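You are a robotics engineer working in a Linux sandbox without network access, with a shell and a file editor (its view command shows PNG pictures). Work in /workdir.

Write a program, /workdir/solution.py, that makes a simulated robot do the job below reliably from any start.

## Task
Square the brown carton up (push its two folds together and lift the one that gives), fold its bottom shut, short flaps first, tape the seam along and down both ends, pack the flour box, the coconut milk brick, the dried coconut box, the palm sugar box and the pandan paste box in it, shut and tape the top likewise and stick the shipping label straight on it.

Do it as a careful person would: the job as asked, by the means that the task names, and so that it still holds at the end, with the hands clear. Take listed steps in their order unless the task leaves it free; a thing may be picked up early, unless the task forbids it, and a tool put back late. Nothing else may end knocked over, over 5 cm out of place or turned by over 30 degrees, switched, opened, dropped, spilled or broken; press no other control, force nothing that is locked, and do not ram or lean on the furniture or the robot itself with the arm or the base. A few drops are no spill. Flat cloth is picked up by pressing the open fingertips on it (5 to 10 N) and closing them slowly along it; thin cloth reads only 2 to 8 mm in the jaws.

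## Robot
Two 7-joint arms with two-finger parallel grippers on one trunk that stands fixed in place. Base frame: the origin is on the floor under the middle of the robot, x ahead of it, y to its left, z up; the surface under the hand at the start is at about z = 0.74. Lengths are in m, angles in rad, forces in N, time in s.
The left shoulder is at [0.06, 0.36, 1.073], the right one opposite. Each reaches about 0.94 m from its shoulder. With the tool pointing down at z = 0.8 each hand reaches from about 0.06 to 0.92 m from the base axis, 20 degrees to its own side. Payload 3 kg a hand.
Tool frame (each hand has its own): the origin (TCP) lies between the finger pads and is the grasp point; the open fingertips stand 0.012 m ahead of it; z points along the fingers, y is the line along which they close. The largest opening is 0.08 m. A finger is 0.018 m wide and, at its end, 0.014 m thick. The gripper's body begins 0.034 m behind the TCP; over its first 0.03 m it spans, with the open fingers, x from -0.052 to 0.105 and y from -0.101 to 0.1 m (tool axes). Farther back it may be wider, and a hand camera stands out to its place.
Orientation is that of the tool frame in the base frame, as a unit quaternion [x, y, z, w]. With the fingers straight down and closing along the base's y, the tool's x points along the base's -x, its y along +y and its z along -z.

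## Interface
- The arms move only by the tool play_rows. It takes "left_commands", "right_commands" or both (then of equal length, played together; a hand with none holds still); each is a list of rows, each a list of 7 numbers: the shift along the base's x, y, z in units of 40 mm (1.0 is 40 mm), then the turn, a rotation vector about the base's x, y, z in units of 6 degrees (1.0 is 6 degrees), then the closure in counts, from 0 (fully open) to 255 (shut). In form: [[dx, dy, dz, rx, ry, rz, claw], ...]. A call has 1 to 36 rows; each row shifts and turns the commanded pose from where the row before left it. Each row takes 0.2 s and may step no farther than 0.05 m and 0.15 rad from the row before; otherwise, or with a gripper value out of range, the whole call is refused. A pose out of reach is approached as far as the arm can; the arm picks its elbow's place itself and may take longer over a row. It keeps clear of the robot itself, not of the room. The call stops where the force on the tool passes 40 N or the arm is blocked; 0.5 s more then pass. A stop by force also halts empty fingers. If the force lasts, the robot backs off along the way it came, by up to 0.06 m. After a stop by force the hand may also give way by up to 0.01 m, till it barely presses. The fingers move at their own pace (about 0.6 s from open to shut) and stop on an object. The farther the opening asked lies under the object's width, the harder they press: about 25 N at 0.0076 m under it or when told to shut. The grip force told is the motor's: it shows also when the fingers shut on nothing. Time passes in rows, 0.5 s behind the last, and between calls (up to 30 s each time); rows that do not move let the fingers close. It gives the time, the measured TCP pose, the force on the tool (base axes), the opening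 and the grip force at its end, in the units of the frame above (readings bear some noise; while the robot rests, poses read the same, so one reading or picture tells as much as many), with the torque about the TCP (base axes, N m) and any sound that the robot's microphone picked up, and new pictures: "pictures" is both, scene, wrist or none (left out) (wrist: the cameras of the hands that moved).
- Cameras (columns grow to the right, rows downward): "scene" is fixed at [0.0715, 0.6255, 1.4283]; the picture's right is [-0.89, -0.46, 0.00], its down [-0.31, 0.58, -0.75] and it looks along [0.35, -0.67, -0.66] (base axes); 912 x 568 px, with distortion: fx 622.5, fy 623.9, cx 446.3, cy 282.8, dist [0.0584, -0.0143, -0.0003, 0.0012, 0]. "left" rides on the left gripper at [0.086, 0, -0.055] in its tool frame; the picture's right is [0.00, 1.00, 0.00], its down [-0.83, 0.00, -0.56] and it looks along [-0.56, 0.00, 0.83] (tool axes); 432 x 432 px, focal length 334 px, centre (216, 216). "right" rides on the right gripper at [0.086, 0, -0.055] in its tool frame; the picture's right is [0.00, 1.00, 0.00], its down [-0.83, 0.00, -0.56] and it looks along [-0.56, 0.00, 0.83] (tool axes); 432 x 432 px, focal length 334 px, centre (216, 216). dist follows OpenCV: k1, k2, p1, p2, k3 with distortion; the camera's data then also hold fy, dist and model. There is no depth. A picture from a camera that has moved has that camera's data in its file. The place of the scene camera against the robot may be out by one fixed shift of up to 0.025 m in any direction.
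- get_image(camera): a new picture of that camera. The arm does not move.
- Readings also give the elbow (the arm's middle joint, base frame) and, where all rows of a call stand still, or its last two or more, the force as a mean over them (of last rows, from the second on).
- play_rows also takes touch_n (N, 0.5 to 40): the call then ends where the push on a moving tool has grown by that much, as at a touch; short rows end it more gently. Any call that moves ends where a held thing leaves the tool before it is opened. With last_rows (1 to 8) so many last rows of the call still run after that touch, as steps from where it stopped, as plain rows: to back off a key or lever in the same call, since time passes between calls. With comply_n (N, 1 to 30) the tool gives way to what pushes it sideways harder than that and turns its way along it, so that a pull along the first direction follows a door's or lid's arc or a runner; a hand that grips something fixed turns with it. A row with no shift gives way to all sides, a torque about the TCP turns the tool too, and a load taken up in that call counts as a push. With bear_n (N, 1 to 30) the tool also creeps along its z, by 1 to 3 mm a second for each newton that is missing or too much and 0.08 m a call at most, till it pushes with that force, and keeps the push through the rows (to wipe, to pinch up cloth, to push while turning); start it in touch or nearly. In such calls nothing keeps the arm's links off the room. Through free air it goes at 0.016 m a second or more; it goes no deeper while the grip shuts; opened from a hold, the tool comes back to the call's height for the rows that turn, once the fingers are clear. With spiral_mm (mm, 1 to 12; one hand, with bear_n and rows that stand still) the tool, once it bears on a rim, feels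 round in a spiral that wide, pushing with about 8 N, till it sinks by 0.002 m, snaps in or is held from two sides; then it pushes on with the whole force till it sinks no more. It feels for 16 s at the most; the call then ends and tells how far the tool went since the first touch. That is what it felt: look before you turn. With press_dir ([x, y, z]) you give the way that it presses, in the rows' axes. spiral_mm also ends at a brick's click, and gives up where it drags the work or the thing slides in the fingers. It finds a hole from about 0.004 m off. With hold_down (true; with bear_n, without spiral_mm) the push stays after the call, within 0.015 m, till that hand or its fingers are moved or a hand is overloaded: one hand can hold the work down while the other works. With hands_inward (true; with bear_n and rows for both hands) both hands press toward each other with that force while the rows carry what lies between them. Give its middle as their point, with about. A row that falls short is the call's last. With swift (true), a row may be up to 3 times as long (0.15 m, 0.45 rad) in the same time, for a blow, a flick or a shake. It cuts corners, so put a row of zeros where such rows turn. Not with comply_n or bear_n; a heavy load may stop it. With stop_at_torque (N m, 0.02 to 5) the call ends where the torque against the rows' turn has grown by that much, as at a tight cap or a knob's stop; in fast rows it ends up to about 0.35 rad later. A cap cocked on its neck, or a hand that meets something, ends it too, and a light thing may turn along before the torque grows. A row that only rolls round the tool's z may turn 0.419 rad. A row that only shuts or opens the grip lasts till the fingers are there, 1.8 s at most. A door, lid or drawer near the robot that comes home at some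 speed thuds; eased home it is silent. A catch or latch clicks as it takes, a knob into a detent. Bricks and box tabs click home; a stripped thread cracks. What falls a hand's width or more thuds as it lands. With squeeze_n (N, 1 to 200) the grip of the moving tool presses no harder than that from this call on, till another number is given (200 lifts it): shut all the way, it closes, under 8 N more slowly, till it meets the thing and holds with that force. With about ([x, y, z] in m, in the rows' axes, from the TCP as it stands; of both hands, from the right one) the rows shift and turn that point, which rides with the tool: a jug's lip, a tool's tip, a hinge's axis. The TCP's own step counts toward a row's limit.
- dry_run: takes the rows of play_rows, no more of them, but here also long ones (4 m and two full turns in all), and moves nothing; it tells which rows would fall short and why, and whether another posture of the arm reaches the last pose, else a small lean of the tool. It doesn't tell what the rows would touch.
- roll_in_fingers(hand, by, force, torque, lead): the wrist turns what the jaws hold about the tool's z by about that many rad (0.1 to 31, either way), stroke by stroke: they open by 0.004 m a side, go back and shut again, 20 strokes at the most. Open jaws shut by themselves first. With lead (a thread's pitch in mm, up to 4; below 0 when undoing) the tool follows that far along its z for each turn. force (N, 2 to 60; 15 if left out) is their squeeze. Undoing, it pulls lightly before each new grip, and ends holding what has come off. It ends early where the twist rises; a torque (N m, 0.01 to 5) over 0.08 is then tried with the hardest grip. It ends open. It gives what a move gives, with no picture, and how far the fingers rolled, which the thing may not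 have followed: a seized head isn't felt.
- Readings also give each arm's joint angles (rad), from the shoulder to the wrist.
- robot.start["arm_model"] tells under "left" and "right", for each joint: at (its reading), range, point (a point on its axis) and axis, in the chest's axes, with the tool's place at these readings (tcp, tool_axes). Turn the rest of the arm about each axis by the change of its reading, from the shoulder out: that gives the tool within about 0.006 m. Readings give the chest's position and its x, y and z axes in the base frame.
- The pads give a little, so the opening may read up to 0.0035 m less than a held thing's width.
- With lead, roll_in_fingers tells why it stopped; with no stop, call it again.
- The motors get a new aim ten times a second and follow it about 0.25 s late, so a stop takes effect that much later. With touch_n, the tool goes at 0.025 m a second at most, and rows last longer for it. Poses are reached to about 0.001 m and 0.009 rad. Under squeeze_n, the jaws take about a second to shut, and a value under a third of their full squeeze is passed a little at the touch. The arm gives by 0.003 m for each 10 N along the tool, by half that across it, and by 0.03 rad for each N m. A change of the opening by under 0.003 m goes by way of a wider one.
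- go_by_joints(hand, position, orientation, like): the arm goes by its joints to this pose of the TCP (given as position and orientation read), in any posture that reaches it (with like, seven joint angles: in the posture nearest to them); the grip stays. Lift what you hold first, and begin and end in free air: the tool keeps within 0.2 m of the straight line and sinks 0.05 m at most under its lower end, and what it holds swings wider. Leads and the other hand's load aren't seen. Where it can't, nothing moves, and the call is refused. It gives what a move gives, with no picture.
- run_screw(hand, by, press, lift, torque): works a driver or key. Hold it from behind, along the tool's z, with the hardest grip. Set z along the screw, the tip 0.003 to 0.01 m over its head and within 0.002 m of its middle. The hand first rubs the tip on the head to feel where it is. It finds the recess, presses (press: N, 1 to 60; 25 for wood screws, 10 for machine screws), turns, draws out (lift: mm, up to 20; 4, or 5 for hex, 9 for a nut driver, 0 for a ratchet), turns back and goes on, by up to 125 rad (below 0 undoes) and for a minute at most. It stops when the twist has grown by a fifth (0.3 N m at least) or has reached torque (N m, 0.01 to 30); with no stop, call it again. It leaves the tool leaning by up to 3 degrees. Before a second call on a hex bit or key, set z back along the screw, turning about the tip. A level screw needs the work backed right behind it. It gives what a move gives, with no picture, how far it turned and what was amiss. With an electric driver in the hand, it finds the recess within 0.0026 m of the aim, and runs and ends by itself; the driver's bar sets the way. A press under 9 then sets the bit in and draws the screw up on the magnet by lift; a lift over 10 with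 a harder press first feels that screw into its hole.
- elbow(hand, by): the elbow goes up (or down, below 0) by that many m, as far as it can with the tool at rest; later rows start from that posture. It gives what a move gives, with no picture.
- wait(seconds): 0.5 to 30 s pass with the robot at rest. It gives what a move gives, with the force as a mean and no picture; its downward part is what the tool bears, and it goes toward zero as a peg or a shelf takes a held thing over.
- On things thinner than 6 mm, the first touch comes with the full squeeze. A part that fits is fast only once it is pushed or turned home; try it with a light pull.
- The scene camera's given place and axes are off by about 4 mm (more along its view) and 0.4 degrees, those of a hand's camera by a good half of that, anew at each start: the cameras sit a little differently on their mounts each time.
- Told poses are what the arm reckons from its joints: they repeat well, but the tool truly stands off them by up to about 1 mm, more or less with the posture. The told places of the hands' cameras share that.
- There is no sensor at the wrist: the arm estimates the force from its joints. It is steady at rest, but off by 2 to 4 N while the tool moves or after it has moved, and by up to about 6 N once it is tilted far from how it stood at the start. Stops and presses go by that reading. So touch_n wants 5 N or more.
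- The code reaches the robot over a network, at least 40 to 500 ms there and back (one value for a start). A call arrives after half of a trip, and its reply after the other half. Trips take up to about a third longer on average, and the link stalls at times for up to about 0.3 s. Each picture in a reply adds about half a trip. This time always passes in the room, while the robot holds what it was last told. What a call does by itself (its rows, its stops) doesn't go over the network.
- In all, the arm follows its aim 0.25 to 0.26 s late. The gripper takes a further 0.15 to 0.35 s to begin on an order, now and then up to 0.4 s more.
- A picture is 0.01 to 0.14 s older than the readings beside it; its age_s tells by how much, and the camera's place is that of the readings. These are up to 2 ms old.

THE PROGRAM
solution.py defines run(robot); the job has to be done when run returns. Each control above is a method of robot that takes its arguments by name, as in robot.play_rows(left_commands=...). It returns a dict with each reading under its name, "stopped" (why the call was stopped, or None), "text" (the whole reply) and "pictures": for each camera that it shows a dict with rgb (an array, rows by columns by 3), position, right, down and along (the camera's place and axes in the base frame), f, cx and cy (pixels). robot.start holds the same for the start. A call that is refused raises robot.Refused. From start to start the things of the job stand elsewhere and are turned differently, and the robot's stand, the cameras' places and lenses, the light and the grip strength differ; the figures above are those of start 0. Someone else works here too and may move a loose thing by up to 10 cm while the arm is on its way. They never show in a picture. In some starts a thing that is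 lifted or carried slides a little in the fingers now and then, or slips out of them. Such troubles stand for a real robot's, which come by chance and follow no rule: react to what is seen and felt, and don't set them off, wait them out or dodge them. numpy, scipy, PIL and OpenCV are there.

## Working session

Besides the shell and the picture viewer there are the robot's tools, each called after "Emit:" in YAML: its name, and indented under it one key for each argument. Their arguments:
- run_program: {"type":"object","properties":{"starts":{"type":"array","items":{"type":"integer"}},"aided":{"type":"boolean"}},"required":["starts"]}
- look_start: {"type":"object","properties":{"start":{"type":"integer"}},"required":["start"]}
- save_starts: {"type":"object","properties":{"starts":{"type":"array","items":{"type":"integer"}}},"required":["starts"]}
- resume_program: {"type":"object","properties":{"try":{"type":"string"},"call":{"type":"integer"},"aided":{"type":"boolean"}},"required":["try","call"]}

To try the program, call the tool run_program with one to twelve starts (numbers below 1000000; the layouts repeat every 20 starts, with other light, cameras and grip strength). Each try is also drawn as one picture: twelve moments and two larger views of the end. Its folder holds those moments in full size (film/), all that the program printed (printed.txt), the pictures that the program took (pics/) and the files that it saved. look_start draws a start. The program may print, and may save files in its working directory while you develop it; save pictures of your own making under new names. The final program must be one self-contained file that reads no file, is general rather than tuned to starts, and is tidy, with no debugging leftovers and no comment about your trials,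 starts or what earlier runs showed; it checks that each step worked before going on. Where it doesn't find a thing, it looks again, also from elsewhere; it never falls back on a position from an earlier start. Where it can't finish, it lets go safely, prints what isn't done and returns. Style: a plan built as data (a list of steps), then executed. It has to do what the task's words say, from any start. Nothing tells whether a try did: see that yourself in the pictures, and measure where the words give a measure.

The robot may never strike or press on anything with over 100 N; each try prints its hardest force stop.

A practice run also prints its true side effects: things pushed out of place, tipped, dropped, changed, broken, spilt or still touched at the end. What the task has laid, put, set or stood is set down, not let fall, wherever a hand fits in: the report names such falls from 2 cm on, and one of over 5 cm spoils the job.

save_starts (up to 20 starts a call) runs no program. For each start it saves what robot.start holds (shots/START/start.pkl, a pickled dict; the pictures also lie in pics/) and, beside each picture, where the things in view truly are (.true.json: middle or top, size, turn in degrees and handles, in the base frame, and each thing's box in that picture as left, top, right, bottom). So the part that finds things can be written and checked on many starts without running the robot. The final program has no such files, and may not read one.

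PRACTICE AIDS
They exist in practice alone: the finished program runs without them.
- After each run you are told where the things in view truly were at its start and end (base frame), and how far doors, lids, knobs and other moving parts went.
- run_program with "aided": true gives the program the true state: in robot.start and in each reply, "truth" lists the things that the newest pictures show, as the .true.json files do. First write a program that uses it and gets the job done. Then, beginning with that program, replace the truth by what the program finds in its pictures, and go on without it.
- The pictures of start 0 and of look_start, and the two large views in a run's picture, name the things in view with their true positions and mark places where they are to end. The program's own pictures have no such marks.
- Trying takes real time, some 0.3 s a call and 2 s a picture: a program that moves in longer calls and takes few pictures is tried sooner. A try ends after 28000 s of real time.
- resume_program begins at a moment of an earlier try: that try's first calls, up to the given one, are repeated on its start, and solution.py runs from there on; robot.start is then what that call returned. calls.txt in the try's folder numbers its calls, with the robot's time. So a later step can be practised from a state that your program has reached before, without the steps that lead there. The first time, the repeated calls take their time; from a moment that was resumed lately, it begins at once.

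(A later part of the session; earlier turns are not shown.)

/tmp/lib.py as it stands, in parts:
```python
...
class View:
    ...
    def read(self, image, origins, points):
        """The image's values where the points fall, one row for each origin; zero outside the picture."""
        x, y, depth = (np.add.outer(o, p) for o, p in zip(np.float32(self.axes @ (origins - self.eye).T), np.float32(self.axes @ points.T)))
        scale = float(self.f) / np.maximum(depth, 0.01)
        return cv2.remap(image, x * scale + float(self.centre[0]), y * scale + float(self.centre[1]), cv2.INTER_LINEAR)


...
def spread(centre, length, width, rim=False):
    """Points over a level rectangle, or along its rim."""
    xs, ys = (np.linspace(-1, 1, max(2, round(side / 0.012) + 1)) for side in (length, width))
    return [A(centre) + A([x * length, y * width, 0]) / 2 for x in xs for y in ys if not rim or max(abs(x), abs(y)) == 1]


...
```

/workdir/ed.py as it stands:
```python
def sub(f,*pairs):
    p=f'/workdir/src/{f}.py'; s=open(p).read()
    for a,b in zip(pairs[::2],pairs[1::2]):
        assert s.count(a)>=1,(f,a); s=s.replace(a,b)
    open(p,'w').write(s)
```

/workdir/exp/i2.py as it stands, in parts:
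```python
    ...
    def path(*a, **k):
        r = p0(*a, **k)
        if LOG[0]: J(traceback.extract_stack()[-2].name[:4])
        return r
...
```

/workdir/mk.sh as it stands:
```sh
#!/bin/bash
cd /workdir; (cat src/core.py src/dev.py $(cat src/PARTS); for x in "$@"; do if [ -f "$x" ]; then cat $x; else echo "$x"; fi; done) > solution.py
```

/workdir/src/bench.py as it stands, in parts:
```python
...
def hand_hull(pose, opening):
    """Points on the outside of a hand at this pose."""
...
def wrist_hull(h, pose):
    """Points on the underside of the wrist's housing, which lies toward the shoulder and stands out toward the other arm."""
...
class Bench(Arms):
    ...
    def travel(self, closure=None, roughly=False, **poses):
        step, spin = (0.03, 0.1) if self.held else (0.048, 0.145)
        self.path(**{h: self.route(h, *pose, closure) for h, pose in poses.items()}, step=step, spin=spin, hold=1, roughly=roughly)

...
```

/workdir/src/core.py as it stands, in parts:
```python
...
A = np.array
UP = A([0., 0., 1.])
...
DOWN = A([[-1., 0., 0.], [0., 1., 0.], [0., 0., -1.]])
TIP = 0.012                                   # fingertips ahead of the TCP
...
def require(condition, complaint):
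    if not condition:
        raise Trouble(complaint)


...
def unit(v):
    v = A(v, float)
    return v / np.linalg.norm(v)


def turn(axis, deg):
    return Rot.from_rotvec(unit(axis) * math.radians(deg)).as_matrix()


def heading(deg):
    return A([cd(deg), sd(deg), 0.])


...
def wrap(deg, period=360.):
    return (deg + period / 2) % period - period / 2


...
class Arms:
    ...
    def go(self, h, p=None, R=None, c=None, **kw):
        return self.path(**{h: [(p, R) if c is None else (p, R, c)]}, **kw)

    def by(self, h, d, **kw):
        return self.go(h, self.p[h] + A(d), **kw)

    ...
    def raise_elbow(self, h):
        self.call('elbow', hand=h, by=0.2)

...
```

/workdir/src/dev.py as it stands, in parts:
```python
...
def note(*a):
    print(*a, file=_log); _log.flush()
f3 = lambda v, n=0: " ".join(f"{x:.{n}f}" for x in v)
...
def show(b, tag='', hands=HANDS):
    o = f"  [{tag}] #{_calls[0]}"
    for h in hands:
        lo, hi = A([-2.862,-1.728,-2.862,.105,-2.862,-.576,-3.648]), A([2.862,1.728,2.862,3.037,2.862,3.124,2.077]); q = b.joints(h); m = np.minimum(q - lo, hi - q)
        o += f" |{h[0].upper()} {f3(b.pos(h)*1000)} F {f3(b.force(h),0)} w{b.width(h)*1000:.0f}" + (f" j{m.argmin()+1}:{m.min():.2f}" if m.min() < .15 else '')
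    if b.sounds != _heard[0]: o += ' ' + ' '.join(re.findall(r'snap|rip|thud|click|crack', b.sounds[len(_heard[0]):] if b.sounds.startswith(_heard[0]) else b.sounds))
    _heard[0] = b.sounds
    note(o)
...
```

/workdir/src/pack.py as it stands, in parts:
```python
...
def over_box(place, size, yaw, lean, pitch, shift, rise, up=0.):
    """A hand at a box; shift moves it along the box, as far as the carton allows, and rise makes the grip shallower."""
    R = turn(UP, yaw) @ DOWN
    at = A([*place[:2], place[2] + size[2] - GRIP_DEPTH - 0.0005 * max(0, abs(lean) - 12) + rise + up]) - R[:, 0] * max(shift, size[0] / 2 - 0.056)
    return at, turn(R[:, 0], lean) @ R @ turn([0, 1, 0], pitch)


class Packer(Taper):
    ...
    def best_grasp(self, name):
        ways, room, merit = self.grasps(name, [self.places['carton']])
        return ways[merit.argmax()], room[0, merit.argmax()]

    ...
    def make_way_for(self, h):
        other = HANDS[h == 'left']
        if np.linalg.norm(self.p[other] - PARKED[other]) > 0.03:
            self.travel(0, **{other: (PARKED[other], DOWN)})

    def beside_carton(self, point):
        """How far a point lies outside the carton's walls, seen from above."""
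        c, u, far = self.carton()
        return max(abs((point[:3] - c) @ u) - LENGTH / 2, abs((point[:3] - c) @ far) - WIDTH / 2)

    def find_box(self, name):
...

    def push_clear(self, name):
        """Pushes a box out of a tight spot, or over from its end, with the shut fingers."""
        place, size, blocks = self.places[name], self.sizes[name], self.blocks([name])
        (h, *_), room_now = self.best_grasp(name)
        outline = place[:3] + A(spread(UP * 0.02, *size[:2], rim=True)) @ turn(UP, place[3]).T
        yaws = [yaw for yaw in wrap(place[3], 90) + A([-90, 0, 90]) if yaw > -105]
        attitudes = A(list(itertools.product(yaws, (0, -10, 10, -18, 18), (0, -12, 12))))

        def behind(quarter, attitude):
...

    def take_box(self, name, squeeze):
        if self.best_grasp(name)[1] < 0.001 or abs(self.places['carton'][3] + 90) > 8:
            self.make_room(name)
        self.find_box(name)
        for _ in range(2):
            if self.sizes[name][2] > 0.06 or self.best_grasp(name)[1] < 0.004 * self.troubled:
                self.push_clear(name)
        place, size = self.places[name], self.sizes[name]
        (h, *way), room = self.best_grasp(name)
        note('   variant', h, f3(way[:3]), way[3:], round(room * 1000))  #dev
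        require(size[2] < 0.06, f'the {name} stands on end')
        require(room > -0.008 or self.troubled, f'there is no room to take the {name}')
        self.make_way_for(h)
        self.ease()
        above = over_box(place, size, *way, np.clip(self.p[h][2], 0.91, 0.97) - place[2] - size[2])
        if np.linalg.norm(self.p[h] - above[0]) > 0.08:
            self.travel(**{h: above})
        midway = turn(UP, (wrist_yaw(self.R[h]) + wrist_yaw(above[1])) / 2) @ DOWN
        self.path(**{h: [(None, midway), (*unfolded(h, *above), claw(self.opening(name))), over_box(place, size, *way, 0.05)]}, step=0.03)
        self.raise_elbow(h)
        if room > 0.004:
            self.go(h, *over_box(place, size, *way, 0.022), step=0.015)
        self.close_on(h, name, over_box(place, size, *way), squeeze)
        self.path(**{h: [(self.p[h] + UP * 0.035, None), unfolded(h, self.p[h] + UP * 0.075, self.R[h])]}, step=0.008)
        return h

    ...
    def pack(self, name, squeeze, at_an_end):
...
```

Emit:
run_program:
  starts: [3]

```text
start 3: the program ran to its end; ended at 255 s after 141 calls; force stops 3, the hardest at 40 N; side effects: none; picture: runs/076_start3/film.png
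truly, at the start (base frame, m): brown carton middle [0.433, -0.05, 0.742], turned -90.0 degrees; flour box middle [0.314, 0.239, 0.76], turned -96.0 degrees; brown carton inside top [0.388, -0.05, 0.828], turned -90.0 degrees; coconut milk brick middle [0.622, 0.135, 0.758], turned 12.0 degrees; dried coconut box middle [0.621, -0.005, 0.759], turned -92.0 degrees; palm sugar box middle [0.613, -0.292, 0.757], turned 107.0 degrees; pandan paste box middle [0.458, 0.262, 0.757], turned -138.0 degrees; shipping label middle [0.553, 0.24, 0.815], turned -90.0 degrees; carton leaflet middle [0.782, -0.135, 0.873], turned -90.0 degrees; brown carton back top flap middle [0.527, -0.22, 0.752], turned to 0.0 degrees (shut 90.0, open 0.0); label feeder middle [0.579, 0.24, 0.777], turned -90.0 degrees; brown carton back wall middle [0.433, -0.22, 0.752], turned to 178.0 degrees (shut 90.0, open 0.0); brown carton front top flap middle [0.527, -0.05, 0.742], turned to 0.0 degrees (shut 90.0, open 0.0); wooden pusher middle [0.453, 0.375, 0.781], turned -90.0 degrees; brown carton left top flap middle [0.523, -0.015, 0.749], turned to 0.0 degrees (shut 90.0, open 0.0); red tape gun middle [0.462, -0.476, 0.769], turned 10.0 degrees
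truly, at the end (base frame, m): brown carton middle [0.428, -0.066, 0.742], turned -94.0 degrees; flour box middle [0.314, 0.239, 0.76], turned -96.0 degrees; brown carton inside top [0.383, -0.062, 0.828], turned -94.0 degrees; coconut milk brick middle [0.536, 0.079, 0.758], turned 12.0 degrees; dried coconut box middle [0.621, -0.005, 0.759], turned -92.0 degrees; palm sugar box middle [0.586, -0.319, 0.757], turned 107.0 degrees; pandan paste box middle [0.461, 0.253, 0.757], turned -138.0 degrees; shipping label middle [0.553, 0.24, 0.815], turned -90.0 degrees; brown carton back top flap middle [0.509, -0.242, 0.751], turned to 0.1 degrees (shut 90.0, open 0.0); brown carton back wall middle [0.415, -0.235, 0.752], turned to 178.0 degrees (shut 90.0, open 0.0); red tape gun middle [0.462, -0.476, 0.769], turned 10.0 degrees; carton leaflet middle [0.782, -0.135, 0.873], turned -90.0 degrees; brown carton front top flap middle [0.521, -0.073, 0.742], turned to 0.0 degrees (shut 90.0, open 0.0); brown carton back bottom flap middle [0.322, -0.228, 0.752], turned to 0.0 degrees (shut 90.0, open 0.0); brown carton left top flap middle [0.52, -0.038, 0.749], turned to 0.0 degrees (shut 90.0, open 0.0); wooden pusher middle [0.453, 0.376, 0.781], turned -90.0 degrees
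truly, parts that move: brown carton back top flap turns from 90 (shut) to 0 (open) degrees: 0 at the start, 0 to 0.1 on the way, 0.1 at the end; brown carton back wall turns from 90 (shut) to 0 (open) degrees: 178 at the start, 178 to 178 on the way, 178 at the end; brown carton front top flap turns from 90 (shut) to 0 (open) degrees: 0 at the start, 0 to 0 on the way, 0 at the end; brown carton left top flap turns from 90 (shut) to 0 (open) degrees: 0 at the start, 0 to 0 on the way, 0 at the end; brown carton back bottom flap turns from 90 (shut) to 0 (open) degrees: 0 at the start, 0 to 0 on the way, 0 at the end; brown carton left wall turns from 90 (shut) to 0 (open) degrees: 2 at the start, 2 to 2 on the way, 2 at the end; brown carton front bottom flap turns from 90 (shut) to 0 (open) degrees: 0 at the start, 0 to 0 on the way, 0 at the end; brown carton left bottom flap turns from 90 (shut) to 0 (open) degrees: 0 at the start, 0 to 0 on the way, 0 at the end
```

```bash
cd /workdir; grep DRAG runs/076_start3/log.txt | cut -c1-200
```

```text
DRAG coconut -0 -30 0.003 0 0.012 15 0 -> z 0.1 0.1 F -2 1 8 / 1 2 7 moved 1 -29 1
DRAG coconut -30 -0 0.003 0 0.02 15 0 -> z 0.4 0.3 F -2 0 8 / 1 -0 8 moved -31 -1 0
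DRAG coconut -30 -0 0.005 0 0.02 15 0 -> z 0.4 0.4 F -3 3 11 / 4 1 8 moved -29 1 0
DRAG coconut -30 -0 0 7 0.02 15 0 -> z 0.3 0.3 F -3 2 5 / 1 -1 4 moved -29 1 0
DRAG coconut -0 -30 0.003 0 0.01 15 10 -> z 0.1 0.0 F -2 3 6 / -1 5 7 moved 1 -29 -1
DRAG ('flour box', 'left', array([-0.  , -0.03, -0.  ]), 0.003, 0, 0.02, 0, 0) stopped in row 6 (left hand): the force on the tool passed its limit at 40 N (the readings
DRAG ('flour box', 'left', array([0.03, 0.  , 0.  ]), 0.003, 0, 0.012, 0, 0) stopped in row 8 (left hand): the force on the tool passed its limit at 40 N (the readings
DRAG ('flour box', 'left', array([0.03, 0.  , 0.  ]), 0, 7, 0.012, 0, 10) stopped in row 8 (left hand): the force on the tool passed its limit at 40 N (the readings
DRAG pandan  -0 -30 0.003 0 0.004 0 0 -> z -2.8 -4.0 F 0 -2 5 / 1 -1 5 moved 3 -9 0
DRAG palm su -30 -0 0.003 0 0.012 15 0 -> z 0.5 0.5 F -2 0 6 / 3 2 3 moved -29 1 -1
DRAG palm su -0 -30 0.003 0 0.012 15 -10 -> z 0.5 0.3 F -3 -0 8 / -1 5 5 moved 1 -27 1
```

```bash
cd /workdir; grep -B4 -A1 "DRAG ('flour" runs/076_start3/log.txt | cut -c1-140 | head -24
```

```text
   coconut m 1.19 @ 536 79 12  (s19)
DRAG coconut -0 -30 0.003 0 0.01 15 10 -> z 0.1 0.0 F -2 3 6 / -1 5 7 moved 1 -29 -1
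   flour box 1.04 @ 314 239 83  (s20)
STOPPED stopped in row 6 (left hand): the force on the tool passed its limit at 40 N (the readings are from after the stop); the commanded p
DRAG ('flour box', 'left', array([-0.  , -0.03, -0.  ]), 0.003, 0, 0.02, 0, 0) stopped in row 6 (left hand): the force on the tool passed it
   flour box 1.03 @ 314 239 83  (s21)
STOPPED stopped in row 8 (left hand): the force on the tool passed its limit at 40 N (the readings are from after the stop); the commanded p
DRAG ('flour box', 'left', array([0.03, 0.  , 0.  ]), 0.003, 0, 0.012, 0, 0) stopped in row 8 (left hand): the force on the tool passed its 
   flour box 1.02 @ 314 239 83  (s22)
STOPPED stopped in row 8 (left hand): the force on the tool passed its limit at 40 N (the readings are from after the stop); the commanded p
DRAG ('flour box', 'left', array([0.03, 0.  , 0.  ]), 0, 7, 0.012, 0, 10) stopped in row 8 (left hand): the force on the tool passed its lim
   pandan pa 0.92 @ 458 262 42  (s23)
```

```bash
cd /workdir; awk '{print $1":"$2":"substr($4,1,4)}' runs/076_start3/calls.txt | sed -n '57,90p' | tr '\n' ' '; ls runs/076_start3/film | head -20
```

```text
57:91.2:get_ 58:93.1:play 59:95.5:play 60:97.4:play 61:98.8:play 62:101.3:play 63:102.7:play 64:105.7:play 65:105.7:get_ 66:107.5:play 67:107.5:get_ 68:111.9:play 69:111.9:get_ 70:116.8:play 71:119.1:play 72:120.8:play 73:121.6:play 74:123.7:play 75:124.5:play 76:125.2:play 77:128.2:play 78:130.2:go_b 79:131.8:play 80:132.7:go_b 81:136.9:play 82:137.0:get_ 83:141.8:play 84:144.1:play 85:146.2:play 86:147.1:play 87:149.3:play 88:150.0:play 89:150.8:play 90:153.7:play 00_0s.png
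01_21s.png
02_39s.png
03_58s.png
04_75s.png
05_93s.png
06_112s.png
07_137s.png
08_162s.png
09_191s.png
10_230s.png
11_255s.png
```

```bash
cd /workdir; python3 - <<'EOF'
from ed import sub
s=open('src/pack.py').read()
a=s.index("    def push_clear(self"); b=s.index("    def take_box(self")
s=s[:a]+'''    def plan_shove(self, h, name, direction, length, by_top):
        """Shut fingers that push a box from behind or draw it by its top: how good that is, the way it goes and their pose."""
        place, size, blocks = self.places[name], self.sizes[name], self.blocks([name])
        n, outline = heading(place[3] + direction), place[:3] + A(spread(UP * 0.02, *size[:2], rim=True)) @ turn(UP, place[3]).T
        d = n * length
        clear = min(self.room(outline + d * k, blocks) for k in (0.25, 0.5, 0.75, 1)) > min(self.room(outline, blocks) - 0.002, 0.004)
        if not clear or (outline + d)[:, 0].min() < self.front + 0.015:
            return -1, d, None, by_top

        def pose(attitude):
            R = over_box(place, size, *attitude, 0, 0)[1]
            tips = A([(x, y, z) for x in (-0.009, 0.009) for y in (-0.015, 0.015) for z in (0, -0.015)]) @ R.T
            if by_top:
                return place[:3] + UP * (size[2] - tips[:, 2].min()) - n * (size[1] / 2 - 0.013) - R[:, 2] * TIP, R
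            return place[:3] + UP * (size[2] - 0.015) - n * (size[direction // 90 % 2] / 2 + 0.006 + max(tips @ n)) - R[:, 2] * TIP, R

        yaws = [yaw for yaw in wrap(place[3], 90) + A([-90, 0, 90]) if yaw > -105]
        attitudes = A(list(itertools.product(yaws, (0, -10, 10, -18, 18), (0, -12, 12))))
        hulls = A([np.vstack([hand_hull(pose(a), 0), wrist_hull(h, pose(a))]) for a in attitudes])
        hand_room = self.room(np.concatenate([hulls, hulls + d / 2, hulls + d], axis=1), blocks)
        ease = np.minimum(hand_room - 0.004, 0) - 0.000004 * (np.abs(attitudes[:, 0] - 20) + np.sum(attitudes[:, 1:] ** 2, axis=1))
        self.places[name] = place + [*d, 0]
        room, self.places[name] = self.best_grasp(name)[1], place
        return min(room, 0.012) - 0.04 * length + 2 * ease.max() - 0.004 * by_top, d, pose(attitudes[ease.argmax()]), by_top

    def shove_clear(self, name):
        """Shoves a box out of a tight spot, or over from its end."""
        (h, *_), room = self.best_grasp(name)
        if self.sizes[name][2] > 0.06:
            shoves, room = [(90, 0.08, False), (270, 0.08, False)], -0.01
        else:
            shoves = [*itertools.product(range(0, 360, 90), (0.025, 0.05, 0.08), [False]), *itertools.product(range(0, 360, 45), (0.025, 0.05), [True])]
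        rating, d, pose, by_top = max((self.plan_shove(h, name, *shove) for shove in shoves), key=lambda plan: plan[0])
        note('   shove', h, by_top, f3(d[:2] * 1000), f3([room * 1000, rating * 1000]), pose and f3(Rot.from_matrix(pose[1] @ DOWN.T).as_euler('ZYX', True)))  #dev
        if rating < room:
            return
        self.make_way_for(h)
        self.travel(255, **{h: (A([*pose[0][:2], 0.97]), pose[1])})
        self.raise_elbow(h)
        self.go(h, pose[0] + UP * (0.012 if by_top else 0.027), step=0.02, hold=2, squeeze_n=8)
        if by_top:
            require(self.by(h, -UP * 0.02, step=0.002, touch_n=5), f'the {name} is not under the fingertips')
            self.path(**{h: [(self.p[h] - UP * 0.003, None), (self.p[h] - UP * 0.003 + d, None)]}, step=0.004, hold=2)
        else:
            require(not self.go(h, pose[0], step=0.005, touch_n=8), f'there is no room to push the {name}')
            self.by(h, d + unit(d) * 0.006, step=0.005, touch_n=14)
        show(self, 'shoved', [h])  #dev
        self.by(h, UP * 0.06 - unit(d) * 0.004, step=0.015)
        self.places[name] = self.places[name] + [*d, 0]
        self.find_box(name)

'''+s[b:]
s=s.replace("self.push_clear(name)","self.shove_clear(name)")
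open('src/pack.py','w').write(s)
EOF
sed -i 's/push_clear/shove_clear/' exp/i2.py; ./mk.sh "LIMIT[:]=[200,600]" exp/i2.py; for L in 3 19 15 2; do (echo "LAY=$L"; cat mock.py) | python3 - 2>&1 | tail -3; grep "  shove \|room after\|TROUBLE" /tmp/mock_start$L/log.txt | cut -c1-150; done; ./mk.sh "ATTEMPTS=5; TRUST=1; LIMIT[:]=[900,2700]"; time ./mk20 3 19 12 2>&1 | tail -12 | cut -c1-250
```

```text
   shove left True -14 -21 -3 6 12 0 0
   room after 11
   shove right True -18 17 -2 7 2 0 0
   room after 14
   shove left False 1 50 3 9 -1 -12 0
   room after 12
   shove right False -21 -77 4 7 -15 0 0
   room after 10
13 l shove_cle things @1433 3:5 
13 l take_box j4 @1460 19:16 
13 l take_box shelf @1460 3:43 
14 r find_box j7 @1379 19:5 
15 r find_box shelf @1379 19:9 
15 r shove_cle shelf @1428,1430 19:29 
15 r take_box shelf @1460 12:37 
16 l reach_in j7 @1503 19:64 
16 l take_box j7 @1460 19:29 
20 l move_cart j6 @1030 3:169 12:162 19:167 
22 l take_labe j6 @1650 3:104 
22 l take_labe things @1651,1656 19:6 
real	0m37.526s
user	1m2.908s
sys	0m0.559s
```

```bash
cd /workdir; python3 - <<'EOF'
from ed import sub
sub('pack',"(A([*place[:2], 0.91 if self.beside_carton(place) > 0.13 and self.sizes[name][2] < 0.06 else 0.97]) + R[:, 0] * 0.02, R)","(self.over(place) + R[:, 0] * 0.02, R)",
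"np.clip(self.p[h][2], 0.91, 0.97) - place[2]","self.over(place)[2] - place[2]",
"(A([*pose[0][:2], 0.97]), pose[1])","(self.over(pose[0]), pose[1])",
'''    def find_box(self, name):''','''    def over(self, point):
        """A place for the hand above a point: low enough for the shelf, and beside the carton high enough for its flaps."""
        return A([*point[:2], 0.91 if self.beside_carton(point) > 0.11 else 0.955])

    def find_box(self, name):''')
EOF
./mk.sh "ATTEMPTS=5; TRUST=1; LIMIT[:]=[900,2700]"; time ./mk20 2>&1 | tail -32 | cut -c1-200
```

```text
0 r survey shelf @748 0:9 1:9 3:9 6:9 10:9 16:9 17:9 19:9 
1 l push_fold things @906,928 5:11 10:7 13:4 
1 r push_fold things @906,908 1:12 19:16 
6 l move_cart j5 @1030 0:21 16:7 19:7 
7 r put_gun_b j4 @1161 0:6 
8 l move_cart j5 @1013 0:7 
10 l move_cart things @1013 10:5 
12 l reach_in j7 @1507 9:77 12:43 
12 l take_box j7 @1464 9:29 
13 l close_on j4 @1388 6:10 17:6 
13 l close_on things @1388,1390 1:4 4:7 
13 l find_box j4 @1383 0:72 6:122 10:87 17:46 19:14 
13 l reach_in shelf @1507 3:6 
13 l shove_cle things @1437 3:5 
13 l take_box j4 @1462,1464,1467,1469 0:36 6:83 10:9 17:17 19:16 
13 l take_box shelf @1464 3:29 
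13 l take_box things @1469 4:7 
13 l untwist j6 @703 6:278 
14 r find_box j7 @1383 19:5 
15 r shove_cle shelf @1432 2:12 5:10 
15 r take_box shelf @1464 12:24 
16 l reach_in j7 @1507 19:64 
16 l take_box j7 @1464 19:30 
20 l move_cart j6 @1030 0:155 1:162 2:186 3:169 6:170 7:186 9:186 10:170 11:186 ...
21 l run_tape j1 @1258 15:22 
21 r put_gun_b j4 @1161 0:9 
22 l measure_c j6 @809 0:721 
22 l stick_lab j4 @1700,1709 0:11 1:10 4:7 7:7 
22 l take_labe j5 @1654,1655,1660 7:30 
22 l take_labe j6 @1654,1655,1657,1660 1:27 3:104 6:104 
22 l take_labe shelf @1641 16:8 
22 l take_labe things @1655,1660 19:6 
real	3m30.211s
user	6m37.636s
sys	0m3.523s
```

```bash
cd /workdir; cp -r src bak/077; tail -3 solution.py
```

```text
            return
    begin(worker, 99, 'end')  #dev
ATTEMPTS=5; TRUST=1; LIMIT[:]=[900,2700]
```

Emit:
run_program:
  starts: [40,41,42,43,45,49,53,59,11,12,17,24]
  aided: true

```text
start 40: the program ran to its end; ended at 1309 s after 454 calls; force stops 0; side effects: none; picture: runs/077_start40/film.png
truly, at the start (base frame, m): flour box middle [0.417, 0.195, 0.76], turned -4.0 degrees; brown carton inside top [0.336, 0.007, 0.828], turned -93.0 degrees; coconut milk brick middle [0.331, 0.293, 0.758], turned -34.0 degrees; dried coconut box middle [0.582, -0.023, 0.759], turned -81.0 degrees; palm sugar box middle [0.593, -0.243, 0.757], turned -92.0 degrees; pandan paste box middle [0.42, 0.302, 0.757], turned 89.0 degrees; shipping label middle [0.65, 0.249, 0.815], turned -60.0 degrees; wooden pusher middle [0.453, 0.425, 0.781], turned -90.0 degrees; carton leaflet middle [0.766, -0.047, 0.873], turned -90.0 degrees; brown carton back top flap middle [0.465, -0.17, 0.752], turned to 0.0 degrees (shut 90.0, open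 0.0); crank handle middle [0.34, 0.476, 0.753], turned 0.0 degrees; brown carton right top flap middle [0.459, -0.205, 0.745], turned to -0.0 degrees (shut 90.0, open 0.0); label feeder middle [0.672, 0.262, 0.777], turned -60.0 degrees; brown carton front top flap middle [0.475, 0.0, 0.742], turned to 0.0 degrees (shut 90.0, open 0.0); red tape gun middle [0.522, -0.385, 0.769], turned -2.0 degrees; brown carton back wall middle [0.372, -0.165, 0.752], turned to 178.0 degrees (shut 90.0, open 0.0)
truly, at the end (base frame, m): brown carton middle [0.504, -0.033, 0.792], turned -48.0 degrees; shipping label middle [0.478, -0.067, 0.845], turned -138.0 degrees; wooden pusher middle [0.453, 0.425, 0.781], turned -90.0 degrees; red tape gun middle [0.521, -0.383, 0.769], turned 2.0 degrees; crank handle middle [0.34, 0.476, 0.753], turned 0.0 degrees; brown carton right top flap middle [0.492, -0.149, 0.839], turned to 89.9 degrees (shut 90.0, open 0.0); brown carton back top flap middle [0.407, -0.12, 0.843], turned to 90.0 degrees (shut 90.0, open 0.0); brown carton right wall middle [0.52, -0.182, 0.792], turned to 89.9 degrees (shut 90.0, open 0.0); brown carton back wall middle [0.374, -0.148, 0.792], turned to 90.1 degrees (shut 90.0, open 0.0); red checked napkin middle [0.455, -0.664, 0.763], its own corners [[0.455, -0.569, 0.741], [0.555, -0.627, 0.741], [0.485, -0.714, 0.744], [0.365, -0.648, 0.741]], 19% lying open; thumb nut middle [0.313, 0.573, 0.754], turned 90.0 degrees; label feeder middle [0.672, 0.262, 0.777], turned -60.0 degrees; brown carton front top flap middle [0.472, -0.062, 0.843], turned to 90.2 degrees (shut 90.0, open 0.0); brown carton left top flap middle [0.387, -0.032, 0.839], turned to 89.9 degrees (shut 90.0, open 0.0); brown carton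 left wall middle [0.358, 0.0, 0.792], turned to 89.9 degrees (shut 90.0, open 0.0)
truly, parts that move: brown carton back top flap turns from 90 (shut) to 0 (open) degrees: 0 at the start, 0 to 90.3 on the way, 90 at the end; brown carton right top flap turns from 90 (shut) to 0 (open) degrees: -0 at the start, -1.5 to 106.5 on the way, 89.9 at the end; brown carton front top flap turns from 90 (shut) to 0 (open) degrees: 0 at the start, -0.3 to 90.3 on the way, 90.2 at the end; brown carton back wall turns from 90 (shut) to 0 (open) degrees: 178 at the start, 47.2 to 178 on the way, 90.1 at the end; brown carton left wall turns from 90 (shut) to 0 (open) degrees: 2 at the start, 2 to 132.8 on the way, 89.9 at the end; brown carton right wall turns from 90 (shut) to 0 (open) degrees: 2 at the start, 2 to 132.8 on the way, 89.9 at the end; brown carton left top flap turns from 90 (shut) to 0 (open) degrees: 0 at the start, 0 to 102.1 on the way, 89.9 at the end; brown carton back bottom flap turns from 90 (shut) to 0 (open) degrees: 0 at the start, 0 to 90.3 on the way, 90 at the end

start 41: the program ran to its end; ended at 1245 s after 445 calls; force stops 0; side effects: none; picture: runs/077_start41/film.png
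truly, at the start (base frame, m): brown carton middle [0.393, -0.028, 0.742], turned -77.0 degrees; flour box middle [0.439, 0.188, 0.76], turned 25.0 degrees; brown carton inside top [0.349, -0.037, 0.828], turned -77.0 degrees; coconut milk brick middle [0.408, 0.327, 0.758], turned -126.0 degrees; dried coconut box middle [0.617, -0.024, 0.759], turned -64.0 degrees; palm sugar box middle [0.624, -0.247, 0.757], turned 1.0 degrees; pandan paste box middle [0.576, 0.156, 0.757], turned 167.0 degrees; shipping label middle [0.62, 0.295, 0.815], turned -74.0 degrees; brown carton back top flap middle [0.522, -0.172, 0.752], turned to 0.0 degrees (shut 90.0, open 0.0); brown carton right top flap middle [0.526, -0.207, 0.745], turned to -0.0 degrees (shut 90.0, open 0.0); wooden pusher middle [0.453, 0.425, 0.781], turned -90.0 degrees; label feeder middle [0.645, 0.302, 0.777], turned -74.0 degrees; red tape gun middle [0.457, -0.384, 0.769], turned 11.0 degrees; brown carton back wall middle [0.431, -0.193, 0.752], turned to 178.0 degrees (shut 90.0, open 0.0); brown carton right wall middle [0.438, -0.228, 0.745], turned to 2.0 degrees (shut 90.0, open 0.0); carton leaflet middle [0.782, -0.085, 0.873], turned -90.0 degrees
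truly, at the end (base frame, m): brown carton middle [0.503, -0.061, 0.792], turned -49.0 degrees; shipping label middle [0.476, -0.097, 0.845], turned -139.0 degrees; red tape gun middle [0.476, -0.399, 0.769], turned 9.0 degrees; wooden pusher middle [0.453, 0.425, 0.781], turned -90.0 degrees; brown carton right top flap middle [0.49, -0.178, 0.839], turned to 89.9 degrees (shut 90.0, open 0.0); brown carton back top flap middle [0.405, -0.147, 0.843], turned to 90.0 degrees (shut 90.0, open 0.0); crank handle middle [0.34, 0.476, 0.753], turned 0.0 degrees; brown carton right wall middle [0.518, -0.21, 0.792], turned to 89.9 degrees (shut 90.0, open 0.0); brown carton back wall middle [0.373, -0.176, 0.792], turned to 90.1 degrees (shut 90.0, open 0.0); label feeder middle [0.645, 0.302, 0.777], turned -74.0 degrees; red checked napkin middle [0.455, -0.664, 0.763], its own corners [[0.455, -0.569, 0.741], [0.555, -0.627, 0.741], [0.485, -0.714, 0.744], [0.365, -0.648, 0.741]], 19% lying open; brown carton front top flap middle [0.471, -0.09, 0.843], turned to 90.2 degrees (shut 90.0, open 0.0); thumb nut middle [0.313, 0.573, 0.754], turned 90.0 degrees; brown carton back bottom flap middle [0.405, -0.147, 0.742], turned to 90.0 degrees (shut 90.0, open 0.0); brown carton left top flap middle [0.386, -0.06, 0.839], turned to 89.9 degrees (shut 90.0, open 0.0)
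truly, parts that move: brown carton back top flap turns from 90 (shut) to 0 (open) degrees: 0 at the start, 0 to 90.3 on the way, 90 at the end; brown carton right top flap turns from 90 (shut) to 0 (open) degrees: -0 at the start, -1.1 to 105.4 on the way, 89.9 at the end; brown carton back wall turns from 90 (shut) to 0 (open) degrees: 178 at the start, 47.2 to 178 on the way, 90.1 at the end; brown carton right wall turns from 90 (shut) to 0 (open) degrees: 2 at the start, 2 to 132.8 on the way, 89.9 at the end; brown carton back bottom flap turns from 90 (shut) to 0 (open) degrees: 0 at the start, 0 to 90.3 on the way, 90 at the end; brown carton left top flap turns from 90 (shut) to 0 (open) degrees: 0 at the start, 0 to 104.4 on the way, 89.9 at the end; brown carton left wall turns from 90 (shut) to 0 (open) degrees: 2 at the start, 2 to 118.6 on the way, 89.9 at the end; brown carton right bottom flap turns from 90 (shut) to 0 (open) degrees: -0 at the start, -0 to 112.5 on the way, 89.7 at the end

start 42: the program ran to its end; ended at 1391 s after 522 calls; force stops 0; side effects: none; picture: runs/077_start42/film.png
truly, at the start (base frame, m): brown carton middle [0.464, -0.042, 0.742], turned -83.0 degrees; flour box middle [0.399, 0.133, 0.76], turned -7.0 degrees; brown carton inside top [0.42, -0.048, 0.828], turned -83.0 degrees; coconut milk brick middle [0.408, 0.23, 0.758], turned -1.0 degrees; dried coconut box middle [0.673, 0.016, 0.759], turned -109.0 degrees; palm sugar box middle [0.685, -0.123, 0.757], turned 75.0 degrees; pandan paste box middle [0.525, 0.168, 0.757], turned -59.0 degrees; shipping label middle [0.659, 0.205, 0.815], turned -119.0 degrees; brown carton back top flap middle [0.579, -0.199, 0.752], turned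 to 0.0 degrees (shut 90.0, open 0.0); brown carton right top flap middle [0.58, -0.234, 0.745], turned to -0.0 degrees (shut 90.0, open 0.0); brown carton back wall middle [0.486, -0.211, 0.752], turned to 178.0 degrees (shut 90.0, open 0.0); brown carton right wall middle [0.491, -0.246, 0.745], turned to 2.0 degrees (shut 90.0, open 0.0); brown carton front top flap middle [0.557, -0.03, 0.742], turned to 0.0 degrees (shut 90.0, open 0.0); brown carton back bottom flap middle [0.393, -0.223, 0.752], turned to 0.0 degrees (shut 90.0, open 0.0); brown carton left top flap middle [0.549, 0.004, 0.749], turned to 0.0 degrees (shut 90.0, open 0.0); wooden pusher middle [0.503, 0.375, 0.781], turned -90.0 degrees
truly, at the end (base frame, m): brown carton middle [0.542, -0.059, 0.792], turned -47.0 degrees; shipping label middle [0.519, -0.094, 0.845], turned -137.0 degrees; red tape gun middle [0.504, -0.443, 0.769], turned 9.0 degrees; wooden pusher middle [0.503, 0.375, 0.781], turned -90.0 degrees; crank handle middle [0.39, 0.426, 0.753], turned 0.0 degrees; brown carton right top flap middle [0.532, -0.176, 0.839], turned to 89.9 degrees (shut 90.0, open 0.0); brown carton back top flap middle [0.446, -0.148, 0.843], turned to 90.0 degrees (shut 90.0, open 0.0); brown carton back wall middle [0.415, -0.177, 0.792], turned to 90.1 degrees (shut 90.0, open 0.0); thumb nut middle [0.363, 0.523, 0.754], turned 90.0 degrees; brown carton right wall middle [0.561, -0.207, 0.792], turned to 89.9 degrees (shut 90.0, open 0.0); thumb nut middle [0.363, 0.585, 0.754], turned 90.0 degrees; brown carton front top flap middle [0.51, -0.088, 0.843], turned to 90.2 degrees (shut 90.0, open 0.0); brown carton left top flap middle [0.425, -0.06, 0.839], turned to 89.9 degrees (shut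 90.0, open 0.0); brown carton back bottom flap middle [0.446, -0.148, 0.742], turned to 90.0 degrees (shut 90.0, open 0.0); label feeder middle [0.681, 0.193, 0.777], turned -119.0 degrees; red checked napkin middle [0.505, -0.714, 0.763], its own corners [[0.505, -0.619, 0.741], [0.605, -0.677, 0.741], [0.535, -0.764, 0.744], [0.415, -0.698, 0.741]], 19% lying open
truly, parts that move: brown carton back top flap turns from 90 (shut) to 0 (open) degrees: 0 at the start, 0 to 90.3 on the way, 90 at the end; brown carton right top flap turns from 90 (shut) to 0 (open) degrees: -0 at the start, -1.1 to 104 on the way, 89.9 at the end; brown carton back wall turns from 90 (shut) to 0 (open) degrees: 178 at the start, 47.2 to 178 on the way, 90.1 at the end; brown carton right wall turns from 90 (shut) to 0 (open) degrees: 2 at the start, 2 to 132.8 on the way, 89.9 at the end; brown carton front top flap turns from 90 (shut) to 0 (open) degrees: 0 at the start, -1.1 to 90.3 on the way, 90.2 at the end; brown carton back bottom flap turns from 90 (shut) to 0 (open) degrees: 0 at the start, 0 to 90.3 on the way, 90 at the end; brown carton left top flap turns from 90 (shut) to 0 (open) degrees: 0 at the start, -19.4 to 103.5 on the way, 89.9 at the end; brown carton front bottom flap turns from 90 (shut) to 0 (open) degrees: 0 at the start, 0 to 90.3 on the way, 90 at the end
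pack the palm sugar box: the palm sugar box is not under the fingertips

start 43: the program ran to its end; ended at 1444 s after 471 calls; force stops 0; side effects: pandan paste box was let fall 4 cm into its place; picture: runs/077_start43/film.png
truly, at the start (base frame, m): brown carton middle [0.433, -0.05, 0.742], turned -90.0 degrees; flour box middle [0.314, 0.239, 0.76], turned -96.0 degrees; brown carton inside top [0.388, -0.05, 0.828], turned -90.0 degrees; coconut milk brick middle [0.622, 0.135, 0.758], turned 12.0 degrees; dried coconut box middle [0.621, -0.005, 0.759], turned -92.0 degrees; palm sugar box middle [0.613, -0.292, 0.757], turned 107.0 degrees; pandan paste box middle [0.458, 0.262, 0.757], turned -138.0 degrees; shipping label middle [0.553, 0.24, 0.815], turned -90.0 degrees; label feeder middle [0.579, 0.24, 0.777], turned -90.0 degrees; brown carton back top flap middle [0.527, -0.22, 0.752], turned to 0.0 degrees (shut 90.0, open 0.0); brown carton right top flap middle [0.523, -0.255, 0.745], turned to -0.0 degrees (shut 90.0, open 0.0); carton leaflet middle [0.782, -0.135, 0.873], turned -90.0 degrees; brown carton back wall middle [0.433, -0.22, 0.752], turned to 178.0 degrees (shut 90.0, open 0.0); wooden pusher middle [0.453, 0.375, 0.781], turned -90.0 degrees; brown carton right wall middle [0.433, -0.255, 0.745], turned to 2.0 degrees (shut 90.0, open 0.0); press leaflet middle [0.792, -0.195, 1.383], turned -90.0 degrees
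truly, at the end (base frame, m): brown carton middle [0.507, -0.065, 0.792], turned -48.0 degrees; shipping label middle [0.475, -0.095, 0.845], turned -138.0 degrees; wooden pusher middle [0.453, 0.375, 0.781], turned -90.0 degrees; red tape gun middle [0.462, -0.477, 0.769], turned 11.0 degrees; crank handle middle [0.34, 0.426, 0.753], turned 0.0 degrees; brown carton right top flap middle [0.494, -0.182, 0.839], turned to 89.9 degrees (shut 90.0, open 0.0); brown carton back top flap middle [0.409, -0.152, 0.843], turned to 89.9 degrees (shut 90.0, open 0.0); label feeder middle [0.58, 0.241, 0.777], turned -89.0 degrees; brown carton right wall middle [0.523, -0.214, 0.792], turned to 89.9 degrees (shut 90.0, open 0.0); brown carton back wall middle [0.377, -0.181, 0.792], turned to 90.1 degrees (shut 90.0, open 0.0); thumb nut middle [0.313, 0.523, 0.754], turned 90.0 degrees; brown carton front top flap middle [0.474, -0.094, 0.843], turned to 90.2 degrees (shut 90.0, open 0.0); thumb nut middle [0.313, 0.585, 0.754], turned 90.0 degrees; grater frame middle [0.523, 0.61, 0.812], turned -90.0 degrees; brown carton left top flap middle [0.39, -0.064, 0.839], turned to 89.9 degrees (shut 90.0, open 0.0); red checked napkin middle [0.455, -0.714, 0.763], its own corners [[0.455, -0.619, 0.741], [0.555, -0.677, 0.741], [0.485, -0.764, 0.744], [0.365, -0.698, 0.741]], 19% lying open
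truly, parts that move: brown carton back top flap turns from 90 (shut) to 0 (open) degrees: 0 at the start, 0 to 90.3 on the way, 89.9 at the end; brown carton right top flap turns from 90 (shut) to 0 (open) degrees: -0 at the start, -2.3 to 105 on the way, 89.9 at the end; brown carton back wall turns from 90 (shut) to 0 (open) degrees: 178 at the start, 46.9 to 178 on the way, 90.1 at the end; brown carton right wall turns from 90 (shut) to 0 (open) degrees: 2 at the start, 2 to 133.1 on the way, 89.9 at the end; brown carton back bottom flap turns from 90 (shut) to 0 (open) degrees: 0 at the start, 0 to 90.3 on the way, 90 at the end; brown carton left wall turns from 90 (shut) to 0 (open) degrees: 2 at the start, 2 to 119.1 on the way, 89.9 at the end; brown carton front bottom flap turns from 90 (shut) to 0 (open) degrees: 0 at the start, 0 to 90.3 on the way, 90 at the end; brown carton left bottom flap turns from 90 (shut) to 0 (open) degrees: 0 at the start, 0 to 110.2 on the way, 89.7 at the end

start 45: the program ran to its end; ended at 1341 s after 474 calls; force stops 0; side effects: none; picture: runs/077_start45/film.png
truly, at the start (base frame, m): brown carton middle [0.533, 0.0, 0.742], turned -90.0 degrees; flour box middle [0.493, 0.22, 0.76], turned 167.0 degrees; brown carton inside top [0.488, 0.0, 0.828], turned -90.0 degrees; coconut milk brick middle [0.47, 0.333, 0.758], turned -83.0 degrees; dried coconut box middle [0.721, 0.045, 0.759], turned -92.0 degrees; palm sugar box middle [0.729, -0.176, 0.757], turned 72.0 degrees; pandan paste box middle [0.602, 0.15, 0.757], turned -180.0 degrees; shipping label middle [0.653, 0.29, 0.815], turned -90.0 degrees; wooden pusher middle [0.553, 0.425, 0.781], turned -90.0 degrees; label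 feeder middle [0.679, 0.29, 0.777], turned -90.0 degrees; crank handle middle [0.441, 0.476, 0.753], turned 0.0 degrees; brown carton back wall middle [0.533, -0.17, 0.752], turned to 178.0 degrees (shut 90.0, open 0.0); brown carton back bottom flap middle [0.439, -0.17, 0.752], turned to 0.0 degrees (shut 90.0, open 0.0); brown carton back top flap middle [0.627, -0.17, 0.752], turned to 0.0 degrees (shut 90.0, open 0.0); brown carton right wall middle [0.533, -0.205, 0.745], turned to 2.0 degrees (shut 90.0, open 0.0); brown carton right bottom flap middle [0.443, -0.205, 0.745], turned to -0.0 degrees (shut 90.0, open 0.0)
truly, at the end (base frame, m): brown carton middle [0.557, -0.062, 0.792], turned -48.0 degrees; shipping label middle [0.528, -0.091, 0.845], turned -138.0 degrees; red tape gun middle [0.561, -0.424, 0.769], turned 11.0 degrees; wooden pusher middle [0.553, 0.425, 0.781], turned -90.0 degrees; brown carton back top flap middle [0.461, -0.15, 0.843], turned to 90.0 degrees (shut 90.0, open 0.0); brown carton right top flap middle [0.546, -0.178, 0.839], turned to 89.9 degrees (shut 90.0, open 0.0); crank handle middle [0.441, 0.476, 0.753], turned 0.0 degrees; brown carton back wall middle [0.429, -0.179, 0.792], turned to 90.1 degrees (shut 90.0, open 0.0); brown carton right wall middle [0.575, -0.21, 0.792], turned to 89.9 degrees (shut 90.0, open 0.0); thumb nut middle [0.413, 0.573, 0.754], turned 90.0 degrees; label feeder middle [0.679, 0.29, 0.777], turned -90.0 degrees; brown carton front top flap middle [0.525, -0.091, 0.843], turned to 90.2 degrees (shut 90.0, open 0.0); red checked napkin middle [0.555, -0.664, 0.763], its own corners [[0.555, -0.57, 0.741], [0.655, -0.627, 0.741], [0.584, -0.714, 0.744], [0.464, -0.649, 0.741]],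 19% lying open; brown carton left top flap middle [0.44, -0.062, 0.839], turned to 89.9 degrees (shut 90.0, open 0.0); brown carton back bottom flap middle [0.461, -0.15, 0.742], turned to 90.0 degrees (shut 90.0, open 0.0); thumb nut middle [0.413, 0.635, 0.754], turned 90.0 degrees
truly, parts that move: brown carton back wall turns from 90 (shut) to 0 (open) degrees: 178 at the start, 46.9 to 178 on the way, 90.1 at the end; brown carton back bottom flap turns from 90 (shut) to 0 (open) degrees: 0 at the start, 0 to 90.3 on the way, 90 at the end; brown carton back top flap turns from 90 (shut) to 0 (open) degrees: 0 at the start, 0 to 90.3 on the way, 90 at the end; brown carton right wall turns from 90 (shut) to 0 (open) degrees: 2 at the start, 2 to 133.1 on the way, 89.9 at the end; brown carton right bottom flap turns from 90 (shut) to 0 (open) degrees: -0 at the start, -0 to 111.2 on the way, 89.7 at the end; brown carton left bottom flap turns from 90 (shut) to 0 (open) degrees: 0 at the start, 0 to 113.2 on the way, 89.7 at the end; brown carton left top flap turns from 90 (shut) to 0 (open) degrees: 0 at the start, 0 to 102.8 on the way, 89.9 at the end; brown carton left wall turns from 90 (shut) to 0 (open) degrees: 2 at the start, 2 to 118.5 on the way, 89.9 at the end

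start 49: the program ran to its end; ended at 1335 s after 490 calls; force stops 0; side effects: none; picture: runs/077_start49/film.png
truly, at the start (base frame, m): brown carton middle [0.456, -0.053, 0.742], turned -80.0 degrees; flour box middle [0.497, 0.225, 0.76], turned -72.0 degrees; brown carton inside top [0.412, -0.06, 0.828], turned -80.0 degrees; coconut milk brick middle [0.385, 0.15, 0.758], turned 106.0 degrees; dried coconut box middle [0.651, 0.03, 0.759], turned 95.0 degrees; palm sugar box middle [0.682, -0.292, 0.757], turned -72.0 degrees; pandan paste box middle [0.609, 0.131, 0.757], turned -15.0 degrees; shipping label middle [0.61, 0.242, 0.815], turned -85.0 degrees; label feeder middle [0.636, 0.244, 0.777], turned -85.0 degrees; brown carton back top flap middle [0.576, -0.205, 0.752], turned to 0.0 degrees (shut 90.0, open 0.0); brown carton back wall middle [0.484, -0.22, 0.752], turned to 178.0 degrees (shut 90.0, open 0.0); wooden pusher middle [0.503, 0.375, 0.781], turned -90.0 degrees; brown carton back bottom flap middle [0.391, -0.236, 0.752], turned to 0.0 degrees (shut 90.0, open 0.0); brown carton front top flap middle [0.548, -0.037, 0.742], turned to 0.0 degrees (shut 90.0, open 0.0); red tape gun middle [0.549, -0.454, 0.769], turned 6.0 degrees; carton leaflet middle [0.832, -0.135, 0.873], turned -90.0 degrees
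truly, at the end (base frame, m): brown carton middle [0.544, -0.061, 0.792], turned -48.0 degrees; shipping label middle [0.514, -0.094, 0.845], turned -138.0 degrees; crank handle middle [0.39, 0.426, 0.753], turned 0.0 degrees; red tape gun middle [0.553, -0.453, 0.769], turned 6.0 degrees; brown carton right top flap middle [0.531, -0.178, 0.839], turned to 89.9 degrees (shut 90.0, open 0.0); brown carton back top flap middle [0.446, -0.148, 0.843], turned to 89.9 degrees (shut 90.0, open 0.0); thumb nut middle [0.363, 0.523, 0.754], turned 90.0 degrees; brown carton back wall middle [0.414, -0.177, 0.792], turned to 90.1 degrees (shut 90.0, open 0.0); brown carton right wall middle [0.56, -0.21, 0.792], turned to 89.9 degrees (shut 90.0, open 0.0); label feeder middle [0.636, 0.244, 0.777], turned -85.0 degrees; thumb nut middle [0.363, 0.585, 0.754], turned 90.0 degrees; brown carton front top flap middle [0.512, -0.09, 0.843], turned to 90.2 degrees (shut 90.0, open 0.0); brown carton left top flap middle [0.427, -0.06, 0.839], turned to 89.9 degrees (shut 90.0, open 0.0); pinned roller middle [0.444, 0.62, 0.763], turned -180.0 degrees; red checked napkin middle [0.505, -0.714, 0.763], its own corners [[0.505, -0.619, 0.741], [0.605, -0.677, 0.741], [0.535, -0.764, 0.744], [0.415, -0.698, 0.741]], 19% lying open; grater frame middle [0.573, 0.61, 0.812], turned -90.0 degrees
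truly, parts that move: brown carton back top flap turns from 90 (shut) to 0 (open) degrees: 0 at the start, 0 to 90.3 on the way, 89.9 at the end; brown carton back wall turns from 90 (shut) to 0 (open) degrees: 178 at the start, 47.2 to 178 on the way, 90.1 at the end; brown carton back bottom flap turns from 90 (shut) to 0 (open) degrees: 0 at the start, 0 to 90.3 on the way, 90 at the end; brown carton front top flap turns from 90 (shut) to 0 (open) degrees: 0 at the start, -1.8 to 90.3 on the way, 90.2 at the end; brown carton front bottom flap turns from 90 (shut) to 0 (open) degrees: 0 at the start, 0 to 90.3 on the way, 90 at the end; brown carton left bottom flap turns from 90 (shut) to 0 (open) degrees: 0 at the start, 0 to 113.1 on the way, 89.7 at the end; brown carton left wall turns from 90 (shut) to 0 (open) degrees: 2 at the start, 2 to 132.8 on the way, 89.9 at the end; brown carton left top flap turns from 90 (shut) to 0 (open) degrees: 0 at the start, 0 to 103.3 on the way, 89.9 at the end

start 53: the program ran to its end; ended at 1300 s after 486 calls; force stops 0; side effects: none; picture: runs/077_start53/film.png
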